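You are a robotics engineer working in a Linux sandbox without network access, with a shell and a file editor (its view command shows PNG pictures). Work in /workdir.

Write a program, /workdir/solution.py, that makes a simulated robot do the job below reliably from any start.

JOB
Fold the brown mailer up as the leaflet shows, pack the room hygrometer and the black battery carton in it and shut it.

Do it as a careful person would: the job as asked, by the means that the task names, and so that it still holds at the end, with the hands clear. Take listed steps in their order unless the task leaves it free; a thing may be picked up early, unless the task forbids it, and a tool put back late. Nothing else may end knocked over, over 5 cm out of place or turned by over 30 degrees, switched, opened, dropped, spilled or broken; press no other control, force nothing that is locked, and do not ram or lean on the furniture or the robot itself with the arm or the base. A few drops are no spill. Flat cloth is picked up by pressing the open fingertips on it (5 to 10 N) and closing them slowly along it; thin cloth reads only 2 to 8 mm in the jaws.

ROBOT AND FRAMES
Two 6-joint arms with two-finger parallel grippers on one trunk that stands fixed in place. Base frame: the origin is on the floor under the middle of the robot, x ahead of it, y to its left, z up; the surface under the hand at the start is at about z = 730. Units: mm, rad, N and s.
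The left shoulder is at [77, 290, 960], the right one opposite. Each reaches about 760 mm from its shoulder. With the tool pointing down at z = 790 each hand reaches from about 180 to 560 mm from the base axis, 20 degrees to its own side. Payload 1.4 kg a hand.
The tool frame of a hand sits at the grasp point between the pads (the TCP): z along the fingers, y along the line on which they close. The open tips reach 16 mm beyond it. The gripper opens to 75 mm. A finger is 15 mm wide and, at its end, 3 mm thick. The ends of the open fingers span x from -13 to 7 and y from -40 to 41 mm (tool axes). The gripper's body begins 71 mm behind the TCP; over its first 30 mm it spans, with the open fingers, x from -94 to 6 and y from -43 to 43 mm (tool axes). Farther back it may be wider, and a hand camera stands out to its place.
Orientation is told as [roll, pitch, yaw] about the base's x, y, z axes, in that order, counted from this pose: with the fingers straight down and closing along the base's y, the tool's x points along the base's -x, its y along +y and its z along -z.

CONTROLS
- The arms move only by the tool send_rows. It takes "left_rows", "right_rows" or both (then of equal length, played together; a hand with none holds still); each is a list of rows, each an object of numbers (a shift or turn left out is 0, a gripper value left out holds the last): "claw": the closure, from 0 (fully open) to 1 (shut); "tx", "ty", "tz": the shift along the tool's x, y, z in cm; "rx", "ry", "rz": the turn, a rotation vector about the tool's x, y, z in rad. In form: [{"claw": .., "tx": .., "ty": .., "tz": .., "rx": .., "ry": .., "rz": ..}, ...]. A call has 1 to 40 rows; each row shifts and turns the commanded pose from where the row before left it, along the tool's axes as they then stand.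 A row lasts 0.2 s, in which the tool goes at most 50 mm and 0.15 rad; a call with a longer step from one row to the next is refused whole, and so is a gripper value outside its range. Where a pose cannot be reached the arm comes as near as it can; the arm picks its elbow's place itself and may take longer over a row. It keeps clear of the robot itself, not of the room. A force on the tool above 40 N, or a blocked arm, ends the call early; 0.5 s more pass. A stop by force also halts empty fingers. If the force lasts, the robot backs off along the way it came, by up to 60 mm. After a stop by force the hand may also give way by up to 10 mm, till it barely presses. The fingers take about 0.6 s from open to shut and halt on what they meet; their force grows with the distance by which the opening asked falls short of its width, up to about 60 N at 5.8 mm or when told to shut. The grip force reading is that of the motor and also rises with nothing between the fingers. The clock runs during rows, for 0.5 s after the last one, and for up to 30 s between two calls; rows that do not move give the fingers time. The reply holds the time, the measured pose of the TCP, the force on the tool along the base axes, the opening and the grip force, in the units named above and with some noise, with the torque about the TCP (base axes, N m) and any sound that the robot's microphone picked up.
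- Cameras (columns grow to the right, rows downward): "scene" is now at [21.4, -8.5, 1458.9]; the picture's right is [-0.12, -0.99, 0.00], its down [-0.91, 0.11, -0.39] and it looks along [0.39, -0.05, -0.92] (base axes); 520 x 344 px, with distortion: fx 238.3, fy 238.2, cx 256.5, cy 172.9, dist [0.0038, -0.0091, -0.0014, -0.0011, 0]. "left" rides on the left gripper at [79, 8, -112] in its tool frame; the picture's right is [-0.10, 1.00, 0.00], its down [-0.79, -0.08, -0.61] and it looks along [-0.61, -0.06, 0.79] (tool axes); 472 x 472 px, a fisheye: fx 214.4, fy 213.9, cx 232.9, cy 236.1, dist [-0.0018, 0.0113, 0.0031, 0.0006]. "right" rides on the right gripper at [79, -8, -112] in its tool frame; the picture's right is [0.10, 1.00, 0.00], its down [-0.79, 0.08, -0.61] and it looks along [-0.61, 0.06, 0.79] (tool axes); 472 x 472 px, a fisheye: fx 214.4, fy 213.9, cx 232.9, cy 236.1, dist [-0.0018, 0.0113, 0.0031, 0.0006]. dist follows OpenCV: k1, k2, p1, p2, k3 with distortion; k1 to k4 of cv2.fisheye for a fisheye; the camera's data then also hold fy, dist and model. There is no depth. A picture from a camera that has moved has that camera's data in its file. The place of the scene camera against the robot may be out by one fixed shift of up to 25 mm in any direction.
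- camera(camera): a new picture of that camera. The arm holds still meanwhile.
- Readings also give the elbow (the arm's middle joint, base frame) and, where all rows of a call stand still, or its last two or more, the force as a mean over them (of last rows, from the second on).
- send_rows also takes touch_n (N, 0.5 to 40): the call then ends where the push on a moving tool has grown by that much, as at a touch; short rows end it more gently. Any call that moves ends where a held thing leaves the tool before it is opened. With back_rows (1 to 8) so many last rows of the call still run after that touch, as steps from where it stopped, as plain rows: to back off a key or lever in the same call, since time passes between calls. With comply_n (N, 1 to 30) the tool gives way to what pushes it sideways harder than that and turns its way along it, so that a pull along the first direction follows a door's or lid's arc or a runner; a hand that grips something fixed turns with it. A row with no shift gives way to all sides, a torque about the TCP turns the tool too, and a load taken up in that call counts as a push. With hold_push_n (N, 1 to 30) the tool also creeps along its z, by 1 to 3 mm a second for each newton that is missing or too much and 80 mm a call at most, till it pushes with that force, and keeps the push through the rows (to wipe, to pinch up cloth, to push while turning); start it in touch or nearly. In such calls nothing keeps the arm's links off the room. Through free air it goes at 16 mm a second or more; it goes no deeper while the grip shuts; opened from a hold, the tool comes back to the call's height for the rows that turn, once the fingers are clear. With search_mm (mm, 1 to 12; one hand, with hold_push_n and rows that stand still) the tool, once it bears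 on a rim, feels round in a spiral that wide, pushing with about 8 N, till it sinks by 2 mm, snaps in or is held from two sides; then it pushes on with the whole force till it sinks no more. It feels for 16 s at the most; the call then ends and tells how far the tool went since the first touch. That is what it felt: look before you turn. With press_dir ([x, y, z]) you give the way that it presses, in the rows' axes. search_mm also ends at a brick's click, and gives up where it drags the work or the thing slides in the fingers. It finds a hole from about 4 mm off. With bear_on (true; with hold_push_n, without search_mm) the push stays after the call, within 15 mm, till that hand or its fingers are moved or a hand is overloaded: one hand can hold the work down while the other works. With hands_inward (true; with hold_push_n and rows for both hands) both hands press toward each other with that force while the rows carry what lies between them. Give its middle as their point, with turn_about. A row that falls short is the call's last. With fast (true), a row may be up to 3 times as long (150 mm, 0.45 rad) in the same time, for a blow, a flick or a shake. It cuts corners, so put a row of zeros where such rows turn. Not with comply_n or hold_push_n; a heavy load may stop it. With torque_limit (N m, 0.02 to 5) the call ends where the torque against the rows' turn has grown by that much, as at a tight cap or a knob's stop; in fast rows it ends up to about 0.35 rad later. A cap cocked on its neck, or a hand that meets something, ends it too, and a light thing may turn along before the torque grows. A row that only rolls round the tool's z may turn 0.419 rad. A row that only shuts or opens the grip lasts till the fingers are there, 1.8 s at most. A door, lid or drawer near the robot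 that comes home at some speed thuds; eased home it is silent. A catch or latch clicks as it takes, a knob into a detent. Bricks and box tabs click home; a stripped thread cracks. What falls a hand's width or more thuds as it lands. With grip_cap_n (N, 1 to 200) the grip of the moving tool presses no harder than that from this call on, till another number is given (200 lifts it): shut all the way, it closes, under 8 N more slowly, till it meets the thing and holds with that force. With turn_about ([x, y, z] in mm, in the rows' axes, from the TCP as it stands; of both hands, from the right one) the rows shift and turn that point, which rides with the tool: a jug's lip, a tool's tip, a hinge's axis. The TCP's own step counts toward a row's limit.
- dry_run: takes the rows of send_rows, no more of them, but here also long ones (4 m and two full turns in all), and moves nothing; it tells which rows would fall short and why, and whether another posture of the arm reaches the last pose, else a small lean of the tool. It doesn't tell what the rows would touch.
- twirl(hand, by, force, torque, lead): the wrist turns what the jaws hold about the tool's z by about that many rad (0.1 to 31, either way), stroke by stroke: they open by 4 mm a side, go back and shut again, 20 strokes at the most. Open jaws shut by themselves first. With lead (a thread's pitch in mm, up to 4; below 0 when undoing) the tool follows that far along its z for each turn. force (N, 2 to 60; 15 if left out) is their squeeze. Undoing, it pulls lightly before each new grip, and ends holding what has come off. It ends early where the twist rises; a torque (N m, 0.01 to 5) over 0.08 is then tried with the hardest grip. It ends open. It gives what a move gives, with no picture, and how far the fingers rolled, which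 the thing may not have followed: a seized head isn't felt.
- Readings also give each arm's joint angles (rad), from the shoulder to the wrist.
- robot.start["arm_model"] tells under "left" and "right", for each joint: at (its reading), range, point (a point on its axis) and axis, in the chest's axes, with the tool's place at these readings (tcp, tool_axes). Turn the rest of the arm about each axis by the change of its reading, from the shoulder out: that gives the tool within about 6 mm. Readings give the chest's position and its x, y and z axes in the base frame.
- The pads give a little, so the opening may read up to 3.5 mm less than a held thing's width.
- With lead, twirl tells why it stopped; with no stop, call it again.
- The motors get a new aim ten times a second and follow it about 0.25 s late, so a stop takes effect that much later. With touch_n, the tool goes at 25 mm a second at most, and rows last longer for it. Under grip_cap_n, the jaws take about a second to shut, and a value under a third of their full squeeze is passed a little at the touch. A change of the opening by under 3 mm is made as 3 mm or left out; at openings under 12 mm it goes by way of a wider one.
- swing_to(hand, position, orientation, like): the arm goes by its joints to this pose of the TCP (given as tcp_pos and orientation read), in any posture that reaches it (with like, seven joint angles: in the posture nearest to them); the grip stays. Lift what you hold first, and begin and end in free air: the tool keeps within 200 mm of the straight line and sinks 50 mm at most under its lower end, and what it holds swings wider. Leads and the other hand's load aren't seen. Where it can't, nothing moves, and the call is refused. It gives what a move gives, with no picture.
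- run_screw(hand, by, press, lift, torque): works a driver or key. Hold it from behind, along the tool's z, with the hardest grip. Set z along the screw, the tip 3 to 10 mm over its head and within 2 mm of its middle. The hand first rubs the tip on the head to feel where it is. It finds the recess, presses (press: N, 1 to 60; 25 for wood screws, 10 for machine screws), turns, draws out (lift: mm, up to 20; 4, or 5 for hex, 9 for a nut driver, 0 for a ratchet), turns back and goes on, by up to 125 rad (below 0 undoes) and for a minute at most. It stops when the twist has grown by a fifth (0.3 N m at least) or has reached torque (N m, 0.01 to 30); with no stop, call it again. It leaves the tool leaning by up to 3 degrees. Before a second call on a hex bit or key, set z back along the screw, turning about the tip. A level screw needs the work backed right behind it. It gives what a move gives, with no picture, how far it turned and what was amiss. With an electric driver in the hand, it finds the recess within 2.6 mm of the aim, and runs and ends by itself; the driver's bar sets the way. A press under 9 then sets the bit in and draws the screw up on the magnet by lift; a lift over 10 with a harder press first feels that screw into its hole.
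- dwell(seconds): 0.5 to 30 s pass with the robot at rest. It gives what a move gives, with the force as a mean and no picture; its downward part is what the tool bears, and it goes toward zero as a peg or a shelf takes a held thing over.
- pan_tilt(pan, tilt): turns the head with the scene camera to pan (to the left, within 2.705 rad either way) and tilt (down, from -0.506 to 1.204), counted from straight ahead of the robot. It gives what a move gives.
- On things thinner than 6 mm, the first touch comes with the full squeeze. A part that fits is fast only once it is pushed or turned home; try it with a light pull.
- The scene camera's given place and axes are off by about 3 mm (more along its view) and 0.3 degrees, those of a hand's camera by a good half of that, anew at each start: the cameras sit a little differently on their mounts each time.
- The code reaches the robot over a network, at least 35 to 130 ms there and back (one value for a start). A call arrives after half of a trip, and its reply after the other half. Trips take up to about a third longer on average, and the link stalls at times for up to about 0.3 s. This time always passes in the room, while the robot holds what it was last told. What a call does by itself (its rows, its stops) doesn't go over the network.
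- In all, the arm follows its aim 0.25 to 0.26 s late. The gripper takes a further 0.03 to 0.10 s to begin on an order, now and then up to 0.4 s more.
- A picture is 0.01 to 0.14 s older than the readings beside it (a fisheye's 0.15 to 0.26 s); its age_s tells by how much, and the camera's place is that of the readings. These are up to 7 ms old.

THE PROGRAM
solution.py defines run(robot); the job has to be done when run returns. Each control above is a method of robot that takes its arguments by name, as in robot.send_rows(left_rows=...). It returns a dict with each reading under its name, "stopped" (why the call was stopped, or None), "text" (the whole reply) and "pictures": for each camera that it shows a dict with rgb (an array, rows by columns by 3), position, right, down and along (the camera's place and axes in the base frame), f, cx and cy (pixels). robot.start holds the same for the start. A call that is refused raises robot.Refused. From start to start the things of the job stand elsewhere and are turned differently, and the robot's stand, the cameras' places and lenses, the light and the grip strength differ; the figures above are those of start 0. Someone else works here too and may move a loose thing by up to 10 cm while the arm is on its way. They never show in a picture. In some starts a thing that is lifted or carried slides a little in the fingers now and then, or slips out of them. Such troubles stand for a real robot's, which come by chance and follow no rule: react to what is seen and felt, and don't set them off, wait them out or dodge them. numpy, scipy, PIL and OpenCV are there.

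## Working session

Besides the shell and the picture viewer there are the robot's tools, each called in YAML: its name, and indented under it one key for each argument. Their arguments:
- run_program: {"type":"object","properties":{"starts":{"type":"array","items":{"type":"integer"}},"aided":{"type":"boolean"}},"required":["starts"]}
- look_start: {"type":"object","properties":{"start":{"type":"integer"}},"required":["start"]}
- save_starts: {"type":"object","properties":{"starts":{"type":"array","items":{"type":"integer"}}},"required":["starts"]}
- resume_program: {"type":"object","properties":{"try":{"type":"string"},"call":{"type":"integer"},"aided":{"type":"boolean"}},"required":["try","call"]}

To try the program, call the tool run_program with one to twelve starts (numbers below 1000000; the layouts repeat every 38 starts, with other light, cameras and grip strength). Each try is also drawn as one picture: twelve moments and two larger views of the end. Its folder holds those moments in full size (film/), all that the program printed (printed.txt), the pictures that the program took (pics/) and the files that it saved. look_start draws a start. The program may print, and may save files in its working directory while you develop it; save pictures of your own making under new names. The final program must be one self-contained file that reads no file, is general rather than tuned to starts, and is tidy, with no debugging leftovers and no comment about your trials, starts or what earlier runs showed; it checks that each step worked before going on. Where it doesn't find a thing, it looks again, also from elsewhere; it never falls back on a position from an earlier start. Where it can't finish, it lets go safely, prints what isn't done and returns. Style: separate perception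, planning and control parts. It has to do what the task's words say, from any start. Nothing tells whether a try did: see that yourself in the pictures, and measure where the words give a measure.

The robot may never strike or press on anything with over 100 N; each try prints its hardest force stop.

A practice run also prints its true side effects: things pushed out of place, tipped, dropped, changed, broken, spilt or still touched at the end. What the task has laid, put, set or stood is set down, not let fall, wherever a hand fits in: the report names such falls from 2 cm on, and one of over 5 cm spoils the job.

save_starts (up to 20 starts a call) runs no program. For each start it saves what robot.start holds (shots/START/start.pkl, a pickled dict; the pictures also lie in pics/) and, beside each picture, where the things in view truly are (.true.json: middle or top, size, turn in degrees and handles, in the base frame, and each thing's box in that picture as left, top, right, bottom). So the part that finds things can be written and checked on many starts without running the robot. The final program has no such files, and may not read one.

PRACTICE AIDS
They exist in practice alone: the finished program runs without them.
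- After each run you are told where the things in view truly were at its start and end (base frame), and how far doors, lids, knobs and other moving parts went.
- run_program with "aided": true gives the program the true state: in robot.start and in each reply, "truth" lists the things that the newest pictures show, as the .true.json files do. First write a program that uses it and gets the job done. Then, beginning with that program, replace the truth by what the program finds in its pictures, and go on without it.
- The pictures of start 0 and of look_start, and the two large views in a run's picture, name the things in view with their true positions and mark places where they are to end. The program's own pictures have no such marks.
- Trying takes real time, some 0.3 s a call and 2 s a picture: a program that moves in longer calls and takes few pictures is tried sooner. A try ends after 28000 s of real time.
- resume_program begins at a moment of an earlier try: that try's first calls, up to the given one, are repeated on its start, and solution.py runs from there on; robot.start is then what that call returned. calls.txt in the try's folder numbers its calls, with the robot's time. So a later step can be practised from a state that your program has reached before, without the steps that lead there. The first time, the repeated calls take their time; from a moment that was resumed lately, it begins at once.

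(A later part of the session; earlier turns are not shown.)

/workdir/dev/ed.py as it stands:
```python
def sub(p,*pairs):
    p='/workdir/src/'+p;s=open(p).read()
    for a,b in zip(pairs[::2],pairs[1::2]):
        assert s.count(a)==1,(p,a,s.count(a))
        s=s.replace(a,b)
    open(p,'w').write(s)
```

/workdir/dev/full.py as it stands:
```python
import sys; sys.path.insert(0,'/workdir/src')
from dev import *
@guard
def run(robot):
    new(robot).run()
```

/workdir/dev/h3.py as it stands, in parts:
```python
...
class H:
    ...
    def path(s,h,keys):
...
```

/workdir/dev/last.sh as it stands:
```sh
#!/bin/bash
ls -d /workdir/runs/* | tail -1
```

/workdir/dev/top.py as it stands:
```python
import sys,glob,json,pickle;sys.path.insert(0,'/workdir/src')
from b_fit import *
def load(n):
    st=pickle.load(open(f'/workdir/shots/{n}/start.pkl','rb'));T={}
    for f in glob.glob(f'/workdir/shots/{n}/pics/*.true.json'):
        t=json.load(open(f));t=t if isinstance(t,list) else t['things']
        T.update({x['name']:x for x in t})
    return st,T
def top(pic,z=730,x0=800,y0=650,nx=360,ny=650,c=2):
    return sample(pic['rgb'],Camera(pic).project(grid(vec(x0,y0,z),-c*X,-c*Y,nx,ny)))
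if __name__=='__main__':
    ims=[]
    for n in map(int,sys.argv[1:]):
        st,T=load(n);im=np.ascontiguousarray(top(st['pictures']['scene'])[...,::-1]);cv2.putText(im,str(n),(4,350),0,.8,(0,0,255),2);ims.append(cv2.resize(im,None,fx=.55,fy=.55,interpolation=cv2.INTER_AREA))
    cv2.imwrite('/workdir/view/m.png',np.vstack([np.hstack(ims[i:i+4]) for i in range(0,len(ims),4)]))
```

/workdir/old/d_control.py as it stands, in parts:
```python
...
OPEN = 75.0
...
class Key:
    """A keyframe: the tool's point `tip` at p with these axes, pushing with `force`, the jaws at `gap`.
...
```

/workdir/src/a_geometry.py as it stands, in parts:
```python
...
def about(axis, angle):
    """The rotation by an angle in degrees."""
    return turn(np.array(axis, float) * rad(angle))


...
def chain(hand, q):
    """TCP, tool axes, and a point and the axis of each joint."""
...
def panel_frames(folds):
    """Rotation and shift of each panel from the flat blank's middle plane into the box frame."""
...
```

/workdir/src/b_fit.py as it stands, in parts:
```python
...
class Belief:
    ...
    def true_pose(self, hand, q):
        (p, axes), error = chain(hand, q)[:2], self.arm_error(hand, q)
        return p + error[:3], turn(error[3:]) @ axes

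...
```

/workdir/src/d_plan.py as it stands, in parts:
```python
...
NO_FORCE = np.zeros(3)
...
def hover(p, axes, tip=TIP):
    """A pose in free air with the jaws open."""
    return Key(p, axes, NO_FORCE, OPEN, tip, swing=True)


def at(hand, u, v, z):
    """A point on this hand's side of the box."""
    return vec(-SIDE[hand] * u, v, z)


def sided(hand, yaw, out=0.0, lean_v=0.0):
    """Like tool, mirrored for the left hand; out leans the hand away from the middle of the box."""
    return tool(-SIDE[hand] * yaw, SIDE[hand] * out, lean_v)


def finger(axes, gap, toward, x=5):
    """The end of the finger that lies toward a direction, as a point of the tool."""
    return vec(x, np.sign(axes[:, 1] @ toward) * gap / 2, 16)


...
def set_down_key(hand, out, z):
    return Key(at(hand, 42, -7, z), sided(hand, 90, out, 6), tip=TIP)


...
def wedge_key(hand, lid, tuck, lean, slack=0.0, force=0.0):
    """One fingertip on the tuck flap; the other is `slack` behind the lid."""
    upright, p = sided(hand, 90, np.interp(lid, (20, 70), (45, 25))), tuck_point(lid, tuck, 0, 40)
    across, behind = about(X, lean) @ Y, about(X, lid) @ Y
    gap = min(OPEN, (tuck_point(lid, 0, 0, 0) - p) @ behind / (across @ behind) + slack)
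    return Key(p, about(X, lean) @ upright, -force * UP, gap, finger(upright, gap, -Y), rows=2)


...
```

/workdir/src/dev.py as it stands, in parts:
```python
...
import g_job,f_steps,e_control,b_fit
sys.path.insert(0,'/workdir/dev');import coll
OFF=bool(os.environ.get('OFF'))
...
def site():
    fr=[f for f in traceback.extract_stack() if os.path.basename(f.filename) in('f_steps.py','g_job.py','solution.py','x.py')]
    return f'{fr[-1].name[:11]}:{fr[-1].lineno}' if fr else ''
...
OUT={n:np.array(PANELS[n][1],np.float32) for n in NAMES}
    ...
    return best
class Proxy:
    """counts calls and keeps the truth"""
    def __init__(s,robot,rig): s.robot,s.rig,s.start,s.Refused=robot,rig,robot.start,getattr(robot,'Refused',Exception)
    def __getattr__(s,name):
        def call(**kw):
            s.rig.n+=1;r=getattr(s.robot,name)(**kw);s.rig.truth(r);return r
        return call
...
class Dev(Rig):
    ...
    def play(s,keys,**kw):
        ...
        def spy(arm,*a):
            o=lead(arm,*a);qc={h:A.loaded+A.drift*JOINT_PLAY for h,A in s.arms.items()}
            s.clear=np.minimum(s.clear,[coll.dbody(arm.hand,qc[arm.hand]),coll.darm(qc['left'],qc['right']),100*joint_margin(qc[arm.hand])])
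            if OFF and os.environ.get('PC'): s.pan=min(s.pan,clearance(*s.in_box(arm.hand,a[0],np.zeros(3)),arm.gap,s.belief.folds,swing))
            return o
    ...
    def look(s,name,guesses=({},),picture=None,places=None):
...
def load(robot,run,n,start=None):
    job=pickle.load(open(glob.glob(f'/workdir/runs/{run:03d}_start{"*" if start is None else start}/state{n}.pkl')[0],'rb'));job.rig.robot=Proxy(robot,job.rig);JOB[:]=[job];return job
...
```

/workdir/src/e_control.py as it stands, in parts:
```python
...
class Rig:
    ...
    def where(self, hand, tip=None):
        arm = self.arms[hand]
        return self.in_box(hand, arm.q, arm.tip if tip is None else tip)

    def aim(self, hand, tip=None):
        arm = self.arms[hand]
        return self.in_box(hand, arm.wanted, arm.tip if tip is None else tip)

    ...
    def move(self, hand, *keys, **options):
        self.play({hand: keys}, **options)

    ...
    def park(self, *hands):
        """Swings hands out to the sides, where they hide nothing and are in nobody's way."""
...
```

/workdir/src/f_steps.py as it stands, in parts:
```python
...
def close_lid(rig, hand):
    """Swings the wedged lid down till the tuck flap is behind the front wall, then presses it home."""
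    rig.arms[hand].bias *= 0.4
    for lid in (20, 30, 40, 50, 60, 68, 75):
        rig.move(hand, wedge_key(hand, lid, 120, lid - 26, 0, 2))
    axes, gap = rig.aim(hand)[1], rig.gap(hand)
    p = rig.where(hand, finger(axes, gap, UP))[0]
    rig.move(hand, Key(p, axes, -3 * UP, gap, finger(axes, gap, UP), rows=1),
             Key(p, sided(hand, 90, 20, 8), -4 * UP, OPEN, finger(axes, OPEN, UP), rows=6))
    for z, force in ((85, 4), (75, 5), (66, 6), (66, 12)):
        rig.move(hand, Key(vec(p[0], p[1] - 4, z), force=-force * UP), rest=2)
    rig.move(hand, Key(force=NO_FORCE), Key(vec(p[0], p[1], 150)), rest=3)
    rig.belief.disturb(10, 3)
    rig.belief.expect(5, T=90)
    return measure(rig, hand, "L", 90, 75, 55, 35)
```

View /workdir/runs/076_start33/film.png

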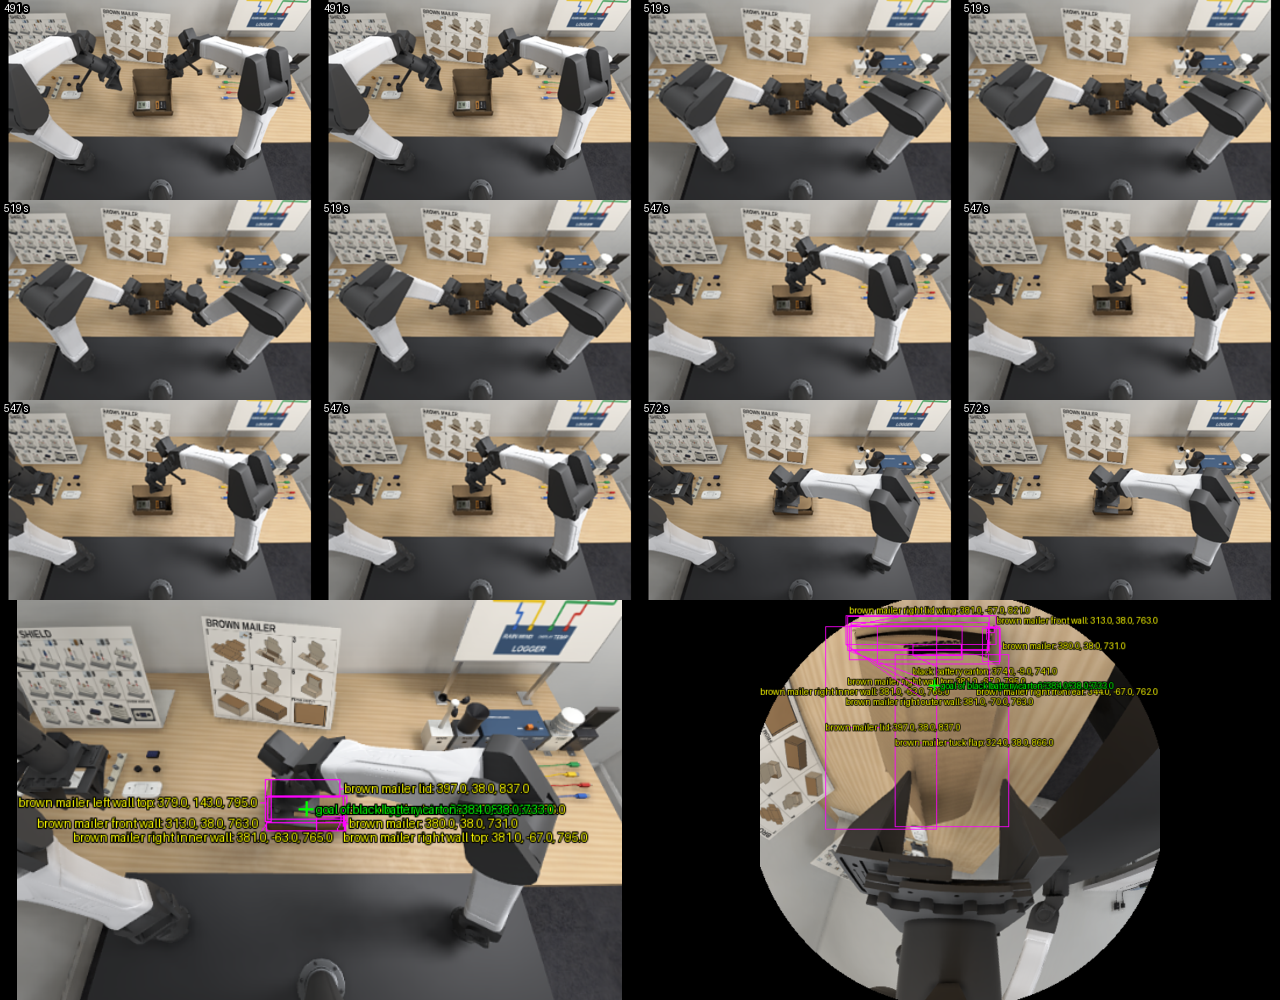

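```bash
cd /workdir && cat dev/ed.py && python3 - <<'E'
import sys; sys.path.insert(0,'/workdir/dev'); from ed import sub
sub('f_steps.py','''    p = rig.where(hand, finger(axes, gap, UP))[0]
    rig.move(hand, Key(p, axes, -3 * UP, gap, finger(axes, gap, UP), rows=1),
             Key(p, sided(hand, 90, 20, 8), -4 * UP, OPEN, finger(axes, OPEN, UP), rows=6))
''','''    p = rig.aim(hand, finger(axes, gap, UP))[0]
    for lean, wider in ((42, 0), (35, 0), (28, 3), (21, 7), (14, 14), (8, 24)):
        rig.move(hand, Key(p, about(X, lean) @ sided(hand, 90, 25), -3 * UP, gap + wider, finger(axes, gap + wider, UP), rows=2))
''')
E
cat > solution.py <<'E'
import sys; sys.path.insert(0,'/workdir/src')
from dev import *
@guard
def run(robot):
    job=load(robot,76,275,33);rig=job.rig
    g_job.close_lid(rig,'right')
    rig.park('right');rig.look('scene',[{'L':90,'T':90},{'L':48,'T':72}])
    for k in (hover(vec(90,-120,150),sided('right',45,20,20)),hover(vec(60,-60,170),sided('right',60,10,0))):
        rig.move('right',k);rig.look('right',[{'L':90,'T':90},{'L':48,'T':72}])
E
```

```text
def sub(p,*pairs):
    p='/workdir/src/'+p;s=open(p).read()
    for a,b in zip(pairs[::2],pairs[1::2]):
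        assert s.count(a)==1,(p,a,s.count(a))
        s=s.replace(a,b)
    open(p,'w').write(s)
```

resume_program:
  try: "076_start33"
  call: 275
  aided: true

```text
start 33: the program ran to its end; ended at 590 s after 25 calls; force stops 0; side effects: none; picture: runs/077_start33/film.png
truly, at the start (base frame, mm): brown mailer middle [316.0, 45.0, 731.0], turned -85.0 degrees; room hygrometer middle [335.0, 432.0, 740.0], turned -175.0 degrees; brown mailer inside top [320.0, 45.0, 733.0], turned -85.0 degrees; black battery carton middle [345.0, -243.0, 738.0], turned -122.0 degrees; brown mailer left wall top middle [299.0, 219.0, 731.0], turned to 0.0 degrees (shut 90.0, open 0.0); brown mailer left outer wall middle [303.0, 184.0, 731.0], turned to 0.0 degrees (shut 90.0, open 0.0); brown mailer left inner wall middle [296.0, 253.0, 731.0], turned to 0.0 degrees (shut 90.0, open 0.0); brown mailer right front ear middle [233.0, -98.0, 731.0], turned to -0.0 degrees (shut 90.0, open 0.0); brown mailer left back ear middle [400.0, 188.0, 731.0], turned to 0.0 degrees (shut 90.0, open 0.0); brown mailer right outer wall middle [329.0, -94.0, 731.0], turned to 0.0 degrees (shut 90.0, open 0.0); brown mailer front wall middle [219.0, 36.0, 731.0], turned to 0.0 degrees (shut 90.0, open 0.0); brown mailer right wall top middle [333.0, -129.0, 731.0], turned to 0.0 degrees (shut 90.0, open 0.0); brown mailer left front ear middle [207.0, 170.0, 731.0], turned to -0.0 degrees (shut 90.0, open 0.0); brown mailer right inner wall middle [336.0, -163.0, 731.0], turned to 0.0 degrees (shut 90.0, open 0.0); brown mailer right back ear middle [425.0, -80.0, 731.0], turned to 0.0 degrees (shut 90.0, open 0.0); brown mailer left lid wing middle [500.0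, 184.0, 731.0], turned to 0.0 degrees (shut 90.0, open 0.0)
truly, at the end (base frame, mm): brown mailer middle [381.0, 38.0, 731.0], turned -89.0 degrees; room hygrometer middle [374.0, 96.0, 743.0], turned 2.0 degrees; brown mailer inside top [385.0, 39.0, 733.0], turned -89.0 degrees; black battery carton middle [375.0, -9.0, 741.0], turned 2.0 degrees; brown mailer tuck flap middle [319.0, 38.0, 792.0], turned to 98.1 degrees (shut 90.0, open 0.0); brown mailer lid middle [384.0, 39.0, 807.0], turned to 78.7 degrees (shut 90.0, open 0.0); brown mailer right wall top middle [382.0, -67.0, 795.0], turned to 80.7 degrees (shut 90.0, open 0.0); brown mailer right lid wing middle [379.0, -57.0, 785.0], turned to 93.3 degrees (shut 90.0, open 0.0); brown mailer right front ear middle [346.0, -67.0, 762.0], turned to 89.6 degrees (shut 90.0, open 0.0); brown mailer front wall middle [315.0, 38.0, 763.0], turned to 89.6 degrees (shut 90.0, open 0.0); brown mailer right inner wall middle [382.0, -63.0, 765.0], turned to 98.6 degrees (shut 90.0, open 0.0); brown mailer right outer wall middle [382.0, -70.0, 763.0], turned to 89.6 degrees (shut 90.0, open 0.0); brown mailer back wall middle [448.0, 39.0, 763.0], turned to 89.9 degrees (shut 90.0, open 0.0); brown mailer left lid wing middle [377.0, 134.0, 785.0], turned to 92.7 degrees (shut 90.0, open 0.0); brown mailer left wall top middle [380.0, 144.0, 795.0], turned to 81.6 degrees (shut 90.0, open 0.0); brown mailer left inner wall middle [380.0, 140.0, 764.0], turned to 97.7 degrees (shut 90.0, open 0.0)
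truly, parts that move: brown mailer left wall top turns from 90 (shut) to 0 (open) degrees: 0 at the start, 0 to 81.6 on the way, 81.6 at the end; brown mailer left outer wall turns from 90 (shut) to 0 (open) degrees: 0 at the start, 0 to 89.6 on the way, 89.6 at the end; brown mailer left inner wall turns from 90 (shut) to 0 (open) degrees: 0 at the start, 0 to 97.8 on the way, 97.7 at the end; brown mailer right front ear turns from 90 (shut) to 0 (open) degrees: -0 at the start, -0 to 89.6 on the way, 89.6 at the end; brown mailer left back ear turns from 90 (shut) to 0 (open) degrees: 0 at the start, 0 to 0 on the way, 0 at the end; brown mailer right outer wall turns from 90 (shut) to 0 (open) degrees: 0 at the start, 0 to 89.6 on the way, 89.6 at the end; brown mailer front wall turns from 90 (shut) to 0 (open) degrees: 0 at the start, 0 to 90.3 on the way, 89.6 at the end; brown mailer right wall top turns from 90 (shut) to 0 (open) degrees: 0 at the start, 0 to 80.7 on the way, 80.7 at the end
```

```bash
cd /workdir && cat $(sh dev/last.sh)/log.txt | cut -c1-190
```

```text
== mark 275   close_lid 374,41,-89 t552
276 close_lid:429 r -3,0,156 e-3,5,0 F-2,4,2 g39/2 box2,5,1,y0   
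277 close_lid:429 r -1,-17,145 e-1,3,2 F-2,3,3 g39 box4,2,1,y0 L=26 [carton 50,-4,11,y91]  
278 close_lid:429 r -1,-30,129 e-1,2,3 F-1,3,2 g39/3 box4,2,1,y0 L=36  
279 close_lid:429 r 0,-41,111 e0,0,3 F-2,1,2 g39 box4,2,1,y0 L=48  
280 close_lid:429 r 2,-52,85 e2,-4,-4 F-1,-1,3 g39/3 box4,2,1,y0 L=62 T=119  
281 close_lid:429 r 2,-54,68 e2,-5,-4 F-1,-1,4 g39/3 box4,2,1,y0 L=71  
282 close_lid:429 r 1,-50,60 e1,0,2 F0,-1,5 g39 box2,7,1,y0 L=74  
283 close_lid:433 r 1,-23,89 e1,0,0 F1,-1,0 g40/3 box3,7,1,y0 L=76 T=112  
284 close_lid:433 r 1,-24,87 e1,-1,-2 F-1,1,0 g40/4 box3,7,1,y0 T=106  
285 close_lid:433 r 2,-23,86 e2,0,-3 F-2,1,-1 g44 box2,7,1,y0 L=78 T=100 [carton 50,1,11,y91]  
286 close_lid:433 r 5,-22,84 e5,2,-5 F3,-2,2 g46 box3,7,1,y0   
287 close_lid:433 r 5,-20,84 e5,3,-5 F3,-1,2 g54 box3,7,1,y0   
288 close_lid:433 r 6,-19,83 e6,4,-6 F2,0,1 g64 box3,7,1,y0   
289 close_lid:435 r 4,-21,82 e4,6,-3 F-1,1,9 g64 box3,7,1,y0   
290 close_lid:435 r 4,-22,81 e4,6,6 F3,-2,14 g64 box3,7,1,y0  [ometer -55,1,13,y91]  
291 close_lid:435 r 4,-22,80 e4,6,14 F4,-3,20 g64 box3,7,1,y0   
292 close_lid:435 r 5,-23,77 e5,5,11 F4,-6,25 g64 box2,7,1,y0 T=98  
293 close_lid:436 r 2,-19,149 e2,4,-1 F0,0,-2 g64 box3,7,1,y0   
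294 LOOK r q0.88 c1 n23 s31,34,20,14 tip 0,-25,149 box2,2,1,y0  L~79(79) T~92(98)
295 run:7 r 518,-115,240 e-1,1,0 F-2,-2,-3 g73 box2,2,1,y0   
296 LOOK s q0.69 c1 n22 s3,14 at 380,39,-89 box1,1,1,y0  L~49(79) T~72(98)
297 run:9 r 94,-124,150 e4,-4,0 F-2,2,0 g73 box1,1,1,y0   
298 LOOK r q0.60 c0 n21 s12,1 tip 94,-125,149 box1,1,1,y0  L~90(79) T~90(98)
299 run:9 r 61,-61,169 e1,-1,-1 F3,-4,-2 g73 box1,1,1,y0   
300 LOOK r q0.65 c5 n23 s11,6 tip 62,-64,168 box1,0,1,y1  L~90(79) T~90(98)
END 300 lt=82 lo=90 li=98 rfe=90 lbe=90 ro=90 F=90 rt=81 lfe=90 ri=99 rbe=90 lw=93 B=90 L=79 rw=93 T=98
```

```bash
cd /workdir && awk '/mark 185/,/mark 229/' runs/074_start33/log.txt | cut -c1-190
```

```text
== mark 185 pack_hygrometer 366,51,-89 t349
186 pack:109 l -428,-89,236 e2,0,-4 F3,-2,-1 g75 r 529,-107,238 e0,-3,-3 F-3,-2,-1 g75 box-2,4,1,y-1   
187 SPOT s ometer s0.79 336,428,-174 off 1,-4,y1
188 pick:328 l -378,-28,77 e-1,-3,-3 F0,-1,2 g75 box-2,4,1,y-1   
189 pick:329 l -378,-24,82 e-1,0,2 F-1,3,-1 g75 box-2,4,1,y-1   
190 SPOT l ometer s0.85 334,434,-174 off -1,2,y1
191 pick:328 l -381,-34,36 e2,-7,-4 F0,0,1 g75 box-2,4,1,y-1  [spacer -596,209,13,y-1]  
192 pick:329 l -385,-22,42 e-2,4,2 F0,-1,0 g75 box-2,4,1,y-1   
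193 SPOT l ometer s0.80 332,434,-176 off -3,2,y-1
194 pick:337 l -384,-29,1 e-1,-1,-1 F0,-1,9 g75 box-2,4,1,y-1   
195 pick:340 l -385,-24,4 e-2,4,2 F0,0,-2 g75 box-2,4,1,y-1   
196 pick:341 l -386,-21,6 e-3,7,3 F0,0,0 g54/16 box-2,4,1,y-1  [ometer -382,-19,10,y-87]  
197 pick:342 l -385,-22,38 e-2,6,2 F-1,-1,-2 g54/16 box-2,4,1,y-1  [ometer -381,-20,43,y-87]  
== mark 197   put_in 366,51,-89 t371
198 put_in:351 l -292,-22,33 e0,-4,-2 F0,1,-2 g54/16 box-2,4,1,y-1  [ometer -295,-17,39,y89,t1]  
199 put_in:351 l -173,-8,83 e2,0,-1 F-1,0,-2 g54/16 box-2,4,1,y-1  [ometer -176,-4,90,y90,t1]  
200 LOOK l q0.83 c1 n19 tip -172,-7,84 box-1,4,1,y-1 
201 put_in:354 l -42,-10,4 e0,-2,0 F0,1,10 g54/10 box12,2,1,y-2 L=-6 [ometer -46,-3,13,y89]  ['the left forearm leant on something, up to 13 N']
202 put_in:356 l -43,-9,4 e0,1,1 F1,3,0 g68 box12,2,2,y-2 L=-4  
203 put_in:357 l -44,-7,93 e-2,1,3 F0,-1,-2 g75 box13,4,1,y-1 L=-1  
204 LOOK l q0.48 c6 n47 tip -43,-9,93 box13,4,1,y-0 
205 SPOT l ometer s0.58 348,84,92 off -15,-13,y-89
== mark 205 pack_carton 366,52,-90 t388
206 pack:109 l -430,-93,240 e-1,-1,0 F1,0,0 g75 r 531,-100,240 e0,-2,0 F-2,-3,-2 g75 box13,4,1,y-0   
207 SPOT s carton s0.78 340,-244,-122 off -5,-1,y0
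208 pick:328 r 298,-32,77 e1,-5,-3 F0,0,2 g75 box13,4,1,y-0  [spacer -598,71,13,y-0]  
209 pick:329 r 295,-25,80 e-1,2,0 F0,-1,-2 g75 box13,4,1,y-0   
210 SPOT r carton s0.79 344,-244,-120 off -1,-1,y2
211 pick:328 r 297,-31,37 e1,-8,-3 F0,0,2 g75 box13,4,1,y-0   
212 pick:329 r 295,-16,42 e-1,7,2 F0,-2,1 g75 box13,4,1,y-0   
213 SPOT r carton s0.73 342,-244,-122 off -3,-1,y0
214 pick:337 r 298,-34,0 e2,-9,-2 F0,1,5 g75 box13,4,1,y-0   
215 pick:340 r 294,-17,7 e-2,8,5 F-1,1,-3 g75 box13,4,1,y-0   
216 pick:341 r 294,-14,8 e-2,11,6 F0,1,0 g52/8 box13,4,1,y-0  [carton 288,-17,9,y-30]  
217 pick:342 r 296,-22,37 e0,3,2 F0,-1,-3 g52/8 box13,4,1,y-0  [carton 290,-26,38,y-31,t1]  
== mark 217   put_in 366,52,-90 t410
218 put_in:351 r 176,-9,84 e1,-1,0 F1,0,-3 g52/7 box13,4,1,y-0  [carton 185,-4,86,y92,t2]  
219 LOOK r q0.64 c4 n16 tip 173,-13,85 box13,3,1,y-1 
220 put_in:354 r 46,-12,7 e4,-4,3 F0,2,9 g52/10 box12,3,1,y-2 L=-4 [carton 57,-3,11,y90]  
221 put_in:356 r 49,-13,7 e3,-1,0 F-2,3,0 g66 box12,3,1,y-2 L=-2  
222 put_in:357 r 44,-8,88 e2,0,-2 F0,0,-2 g75 box12,3,1,y-2   
223 LOOK r q0.45 c2 n32 tip 45,-6,87 box11,4,1,y-1 
224 SPOT r carton s0.67 360,-7,2 off -4,-1,y1
== mark 224 fold_wings 366,51,-90 t425
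225 fold_wings:128 l -430,-95,238 e-1,-1,-2 F1,-2,-2 g75 r 531,-101,240 e1,0,1 F-1,0,-2 g75 box11,4,1,y-1   
226 hold_lid:362 l -146,71,246 e1,1,-4 F0,-3,-2 g75 box11,4,1,y-1   
227 LOOK l q0.62 c4 n37 tip -146,67,247 box11,3,1,y-1 
228 hold_lid:363 l -73,68,173 e-1,-2,-3 F-2,-1,3 g2/58 box11,3,1,y-1 L=1  
229 hold_lid:365 l -74,66,171 e-2,-4,-5 F-1,-1,11 g2/58 box11,3,1,y-1   
== mark 229   fold_wing 367,51,-90 t441
```

```bash
cd /workdir && cat dev/coll.py | cut -c1-220; cat dev/off.py
```

```text
from kin import *
X=np.load('/workdir/dev/coll.npy');S=X[:-6].reshape(-1,4);E=X[-6:]
def sph(h,q):
    p,R,P,A=chain(h,q);R=R*np.array([1,SIDE[h],1])
    return np.r_[p+S[:,:3]@R.T,[P[3],(P[3]+P[4])/2,P[3]*.75+P[2]*.25,P[3]*.5+P[2]*.5]],np.r_[S[:,3],E[0],E[1],E[2],E[2]]
def dbody(h,q):
    c,r=sph(h,q);a=c[:,0]-E[3];b=np.maximum(c[:,2]-E[4],E[5]-c[:,2])
    return (np.hypot(np.maximum(a,0),np.maximum(b,0))+np.minimum(np.maximum(a,b),0)-r).min()
def darm(ql,qr):
    c,r=sph('left',ql);c2,r2=sph('right',qr)
    return (np.linalg.norm(c[:,None]-c2[None],axis=-1)-r[:,None]-r2).min()
import os,sys;os.environ['OFF']='1';sys.path.insert(0,'/workdir/src')
from dev import *
from top import load as shot
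class Fake:
    Refused=KeyError
    def __init__(s,n):
        s.start,T=shot(n);s.start['truth']=list(T.values())
        for f in sorted(glob.glob(f'/workdir/runs/*_start*/pic003s.pkl')):
            if int(f.split('_start')[1].split('/')[0])%38==n: s.start['pictures']['scene']=pickle.load(open(f,'rb'))['pic']
    def pan_tilt(s,**k): return {}
f_steps.grip=g_job.grip=lambda *a,**k:None
Dev.torque=lambda s,h:np.zeros(3)
_pick=f_steps.pick
def pick(rig,item,spot):
    g=Dev.gap;Dev.gap=lambda s,h:53
    try: return _pick(rig,item,spot)
    finally: Dev.gap=g
g_job.pick=pick
_seat=g_job.seat_wall
for n in map(int,sys.argv[1:]):
    say('#',n);t=time.time()
    guard(lambda r:new(r).run())(Fake(n))
```

```bash
cd /workdir && python3 - <<'E'
import sys; sys.path.insert(0,'/workdir/dev'); from ed import sub
import numpy as np
print(np.load('/workdir/dev/coll.npy')[-6:])
sub('dev.py','''class Proxy:''','''def arm_clearance(rig,hand,q,folds):
    P=chain(hand,q)[2];shift=rig.belief.true_pose(hand,q)[0]-chain(hand,q)[0];C=np.r_[np.linspace(P[2],P[3],8),np.linspace(P[3],P[4],3)]+shift
    W=(C-rig.belief.origin)@rig.belief.axes;T,S=panel_frames(folds);best=(99,'','')
    for k,n in enumerate(NAMES):
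        loc=(W-S[k])@T[k]
        for i in np.flatnonzero(np.abs(loc[:,2])<70):
            best=min(best,(np.hypot(max(0,-cv2.pointPolygonTest(OUT[n],(float(loc[i,0]),float(loc[i,1])),True)),loc[i,2])-40,'arm',n))
    return best
class Proxy:''','''s.belief.folds,swing))''','''s.belief.folds,swing),arm_clearance(s,arm.hand,a[0],s.belief.folds))''')
E
V=1 PC=15 CL=15 python3 dev/off.py 33 2>&1 | cut -c1-150
```

```text
[ 45.101832    30.0081795   36.07439173 144.36678069 858.60318719
 780.50883435]
# 33
== survey 0,0,0
== raise_front 316,45,-85
   raise_front:46 place 360,100,-90 cost 0+0 here 316,45,-85 75+103 edge 192
   raise_front:46 place 360,60,-95 cost 0+1 here 316,45,-85 51+61 edge 192
   better_plac:20 place 360,100,-90 cost 0+0 here 316,45,-85 75+103 edge 192
   better_plac:20 place 360,100,-90 cost 0+0 here 360,100,-90 0+0 edge 192
==   pinch_front 360,100,-90
   better_plac:20 place 360,100,-90 cost 0+0 here 360,100,-90 0+0 edge 192
==   pinch_front 360,100,-90
== first_ears 360,100,-90
   better_plac:20 place 360,100,-90 cost 0+0 here 360,100,-90 0+0 edge 192
fold_front_:177 clear 58,13,55 62,-53,24
fold_front_:178 clear 74,14,68 129,-28,24
   better_plac:20 place 360,100,-90 cost 0+0 here 360,100,-90 0+0 edge 192
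== second_ears 360,100,-90
   better_plac:20 place 360,100,-90 cost 0+0 here 360,100,-90 0+0 edge 192
   better_plac:20 place 350,80,-90 cost 0+0 here 360,100,-90 0+10 edge 192
   better_plac:20 place 350,80,-90 cost 0+0 here 350,80,-90 0+0 edge 192
== first_wall 350,80,-90
turn_back:226 PANEL -1 cam F 105,49,47
hold_back_e:208 PANEL 9 body lw -105,50,47
hold_back_e:211 PANEL 9 body lw -105,50,47
   better_plac:20 place 350,80,-90 cost 0+0 here 350,80,-90 0+0 edge 192
let_go:24 clear 6,80,73 101,-7,88
let_go:24 PANEL 3 cam F 101,-7,88
==   clamp_ears 350,80,-90
clamp_ears:247 clear 10,67,83 105,-33,102
clamp_ears:248 PANEL 10 body rw 105,3,14
clamp_ears:249 PANEL 10 body rw 105,3,14
let_go:24 clear 8,86,51 -101,-14,84
let_go:24 PANEL 10 body lw -101,-14,84
hold_front:127 PANEL 10 fin F -72,-76,95
clamp_ears:253 PANEL 10 body rw 105,3,14
clamp_ears:254 PANEL 10 body rw 105,3,14
clamp_ears:256 PANEL 10 body rw 105,3,14
==   roll_wall 350,80,-90
reach_under:165 PANEL 10 body rw 107,3,14
reach_under:167 PANEL 10 body rw 105,3,14
roll_wall:265 PANEL 10 body rw 104,3,14
roll_wall:269 PANEL 10 body rw 105,3,14
==   seat_wall 350,80,-90
let_go:24 PANEL 10 body rw 105,-34,107
== second_wall 350,80,-90
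hold_wall:296 clear 9,87,61 -104,-8,14
   better_plac:20 place 350,80,-90 cost 0+0 here 350,80,-90 0+0 edge 192
==   roll_wall 350,80,-90
==   seat_wall 350,80,-90
   better_plac:20 place 390,80,-90 cost 0+0 here 350,80,-90 0+4 edge 192
== pack_hygrometer 350,80,-90
==   put_in 350,80,-90
put_in:351 clear 35,654,4 -257,-10,36
put_in:351 clear 35,567,4 -175,-7,84
== pack_carton 350,80,-90
==   put_in 350,80,-90
== fold_wings 350,80,-90
==   fold_wing 350,80,-90
==   fold_wing 350,80,-90
fold_wings:134 clear 149,211,7 -400,-80,240
== fold_tuck 350,80,-90
hold_front:127 PANEL 5 fin lw -72,-67,95
==   crease_tuck 350,80,-90
== shut 350,80,-90
wedge_tuck:419 PANEL 14 body T 0,-14,191
wedge_tuck:419 PANEL 8 body T 0,-13,183
wedge_tuck:419 PANEL 3 body T 0,-12,175
wedge_tuck:419 PANEL -1 body T 0,-8,167
wedge_tuck:419 PANEL 0 body T 0,-5,163
wedge_tuck:419 PANEL 1 body T 0,-1,159
wedge_tuck:421 PANEL 1 body T 0,-1,159
==   close_lid 350,80,-90
close_lid:429 clear 9,317,86 0,-50,59
END 218 lt=0 lo=0 li=0 rfe=-0 lbe=0 ro=0 F=0 rt=0 lfe=-0 ri=0 rbe=0 lw=0
```

```bash
cd /workdir && python3 - <<'E'
import sys; sys.path.insert(0,'/workdir/dev'); from ed import sub
sub('f_steps.py','''    for lid in (20, 30, 40, 50, 60, 68, 75):
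        rig.move(hand, wedge_key(hand, lid, 120, lid - 26, 0, 2))
''','''    rig.move(hand, *(wedge_key(hand, lid, 120, lid - 26, 0, 2) for lid in (20, 27, 34, 41, 48, 55, 62, 68, 74)), rest=2)
''','''    for lean, wider in ((42, 0), (35, 0), (28, 3), (21, 7), (14, 14), (8, 24)):
        rig.move(hand, Key(p, about(X, lean) @ sided(hand, 90, 25), -3 * UP, gap + wider, finger(axes, gap + wider, UP), rows=2))
    for z, force in ((85, 4), (75, 5), (66, 6), (66, 12)):
        rig.move(hand, Key(vec(p[0], p[1] - 4, z), force=-force * UP), rest=2)
    rig.move(hand, Key(force=NO_FORCE), Key(vec(p[0], p[1], 150)), rest=3)
''','''    rig.move(hand, *(Key(p, about(X, lean) @ sided(hand, 90, 25), -3 * UP, gap + wider, finger(axes, gap + wider, UP), rows=2)
                     for lean, wider in ((42, 0), (35, 0), (28, 3), (21, 7), (14, 14), (8, 24))))
    rig.move(hand, Key(p * vec(1, 1, 0) - 4 * Y + 68 * UP, force=-5 * UP, pace=5), rest=2)
    rig.move(hand, Key(force=-12 * UP), rest=3)
    rig.move(hand, Key(force=NO_FORCE), Key(vec(p[0], p[1], 150), gap=OPEN), rest=3)
''')
sub('d_plan.py','at(hand, 42, -7, z)','at(hand, 40, -7, z)')
E
cp dev/full.py solution.py; python3 - <<'E'
import sys; sys.path.insert(0,'/workdir/dev')
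from top import load
import numpy as np
o=[]
for n in range(38):
    s,T=load(n);m=T['brown mailer']
    o.append(f"{n}:{m['centre'][0]:.0f},{m['centre'][1]:.0f},{m['yaw']:.0f} "+' '.join(k[0]+'%.0f,%.0f'%tuple(T[k]['centre'][:2]) if k in T else '-' for k in ('room hygrometer','black battery carton')))
print('; '.join(o))
E
```

```text
0:339,-16,-112 r310,317 b350,-377; 1:306,-10,-52 r357,378 b303,-278; 2:386,-88,-110 r356,325 b393,-377; 3:384,139,-97 r361,440 b409,-230; 4:387,26,-123 r334,314 b332,-293; 5:383,107,-93 r391,439 b382,-193; 6:414,13,-60 r458,406 b421,-272; 7:352,66,-104 r322,367 b330,-233; 8:367,66,-108 r346,400 b346,-344; 9:417,10,-63 r437,317 b505,-390; 10:380,104,-97 r322,440 b334,-258; 11:341,68,-78 r403,375 b416,-227; 12:281,-85,-64 r260,321 b302,-367; 13:353,7,-78 r344,325 b358,-284; 14:406,105,-116 r423,446 b456,-260; 15:338,69,-101 r265,370 b359,-254; 16:425,52,161 r396,329 b415,-328; 17:390,-73,-78 r378,293 b416,-388; 18:357,118,-110 r358,457 b449,-223; 19:435,-72,-106 r457,234 b439,-444; 20:414,-91,-73 r514,261 b493,-397; 21:281,-18,-118 r272,274 b278,-413; 22:399,198,-60 r385,477 b356,-237; 23:355,-6,-119 r314,364 b340,-296; 24:359,28,-87 r452,359 b382,-278; 25:310,91,-112 r346,425 b397,-221; 26:314,4,-67 r316,338 b366,-301; 27:376,4,-113 r303,449 b409,-296; 28:311,97,-64 r346,437 b358,-261; 29:273,132,-64 r280,402 b270,-261; 30:407,-16,-51 r432,295 b509,-361; 31:296,30,-127 r257,360 b348,-300; 32:403,-67,-103 r456,305 b478,-382; 33:316,45,-85 r335,432 b345,-243; 34:369,-147,-55 r363,228 b391,-428; 35:422,-53,-117 r514,362 b462,-300; 36:454,24,-136 r491,297 b458,-345; 37:362,122,-57 r358,413 b365,-259
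```

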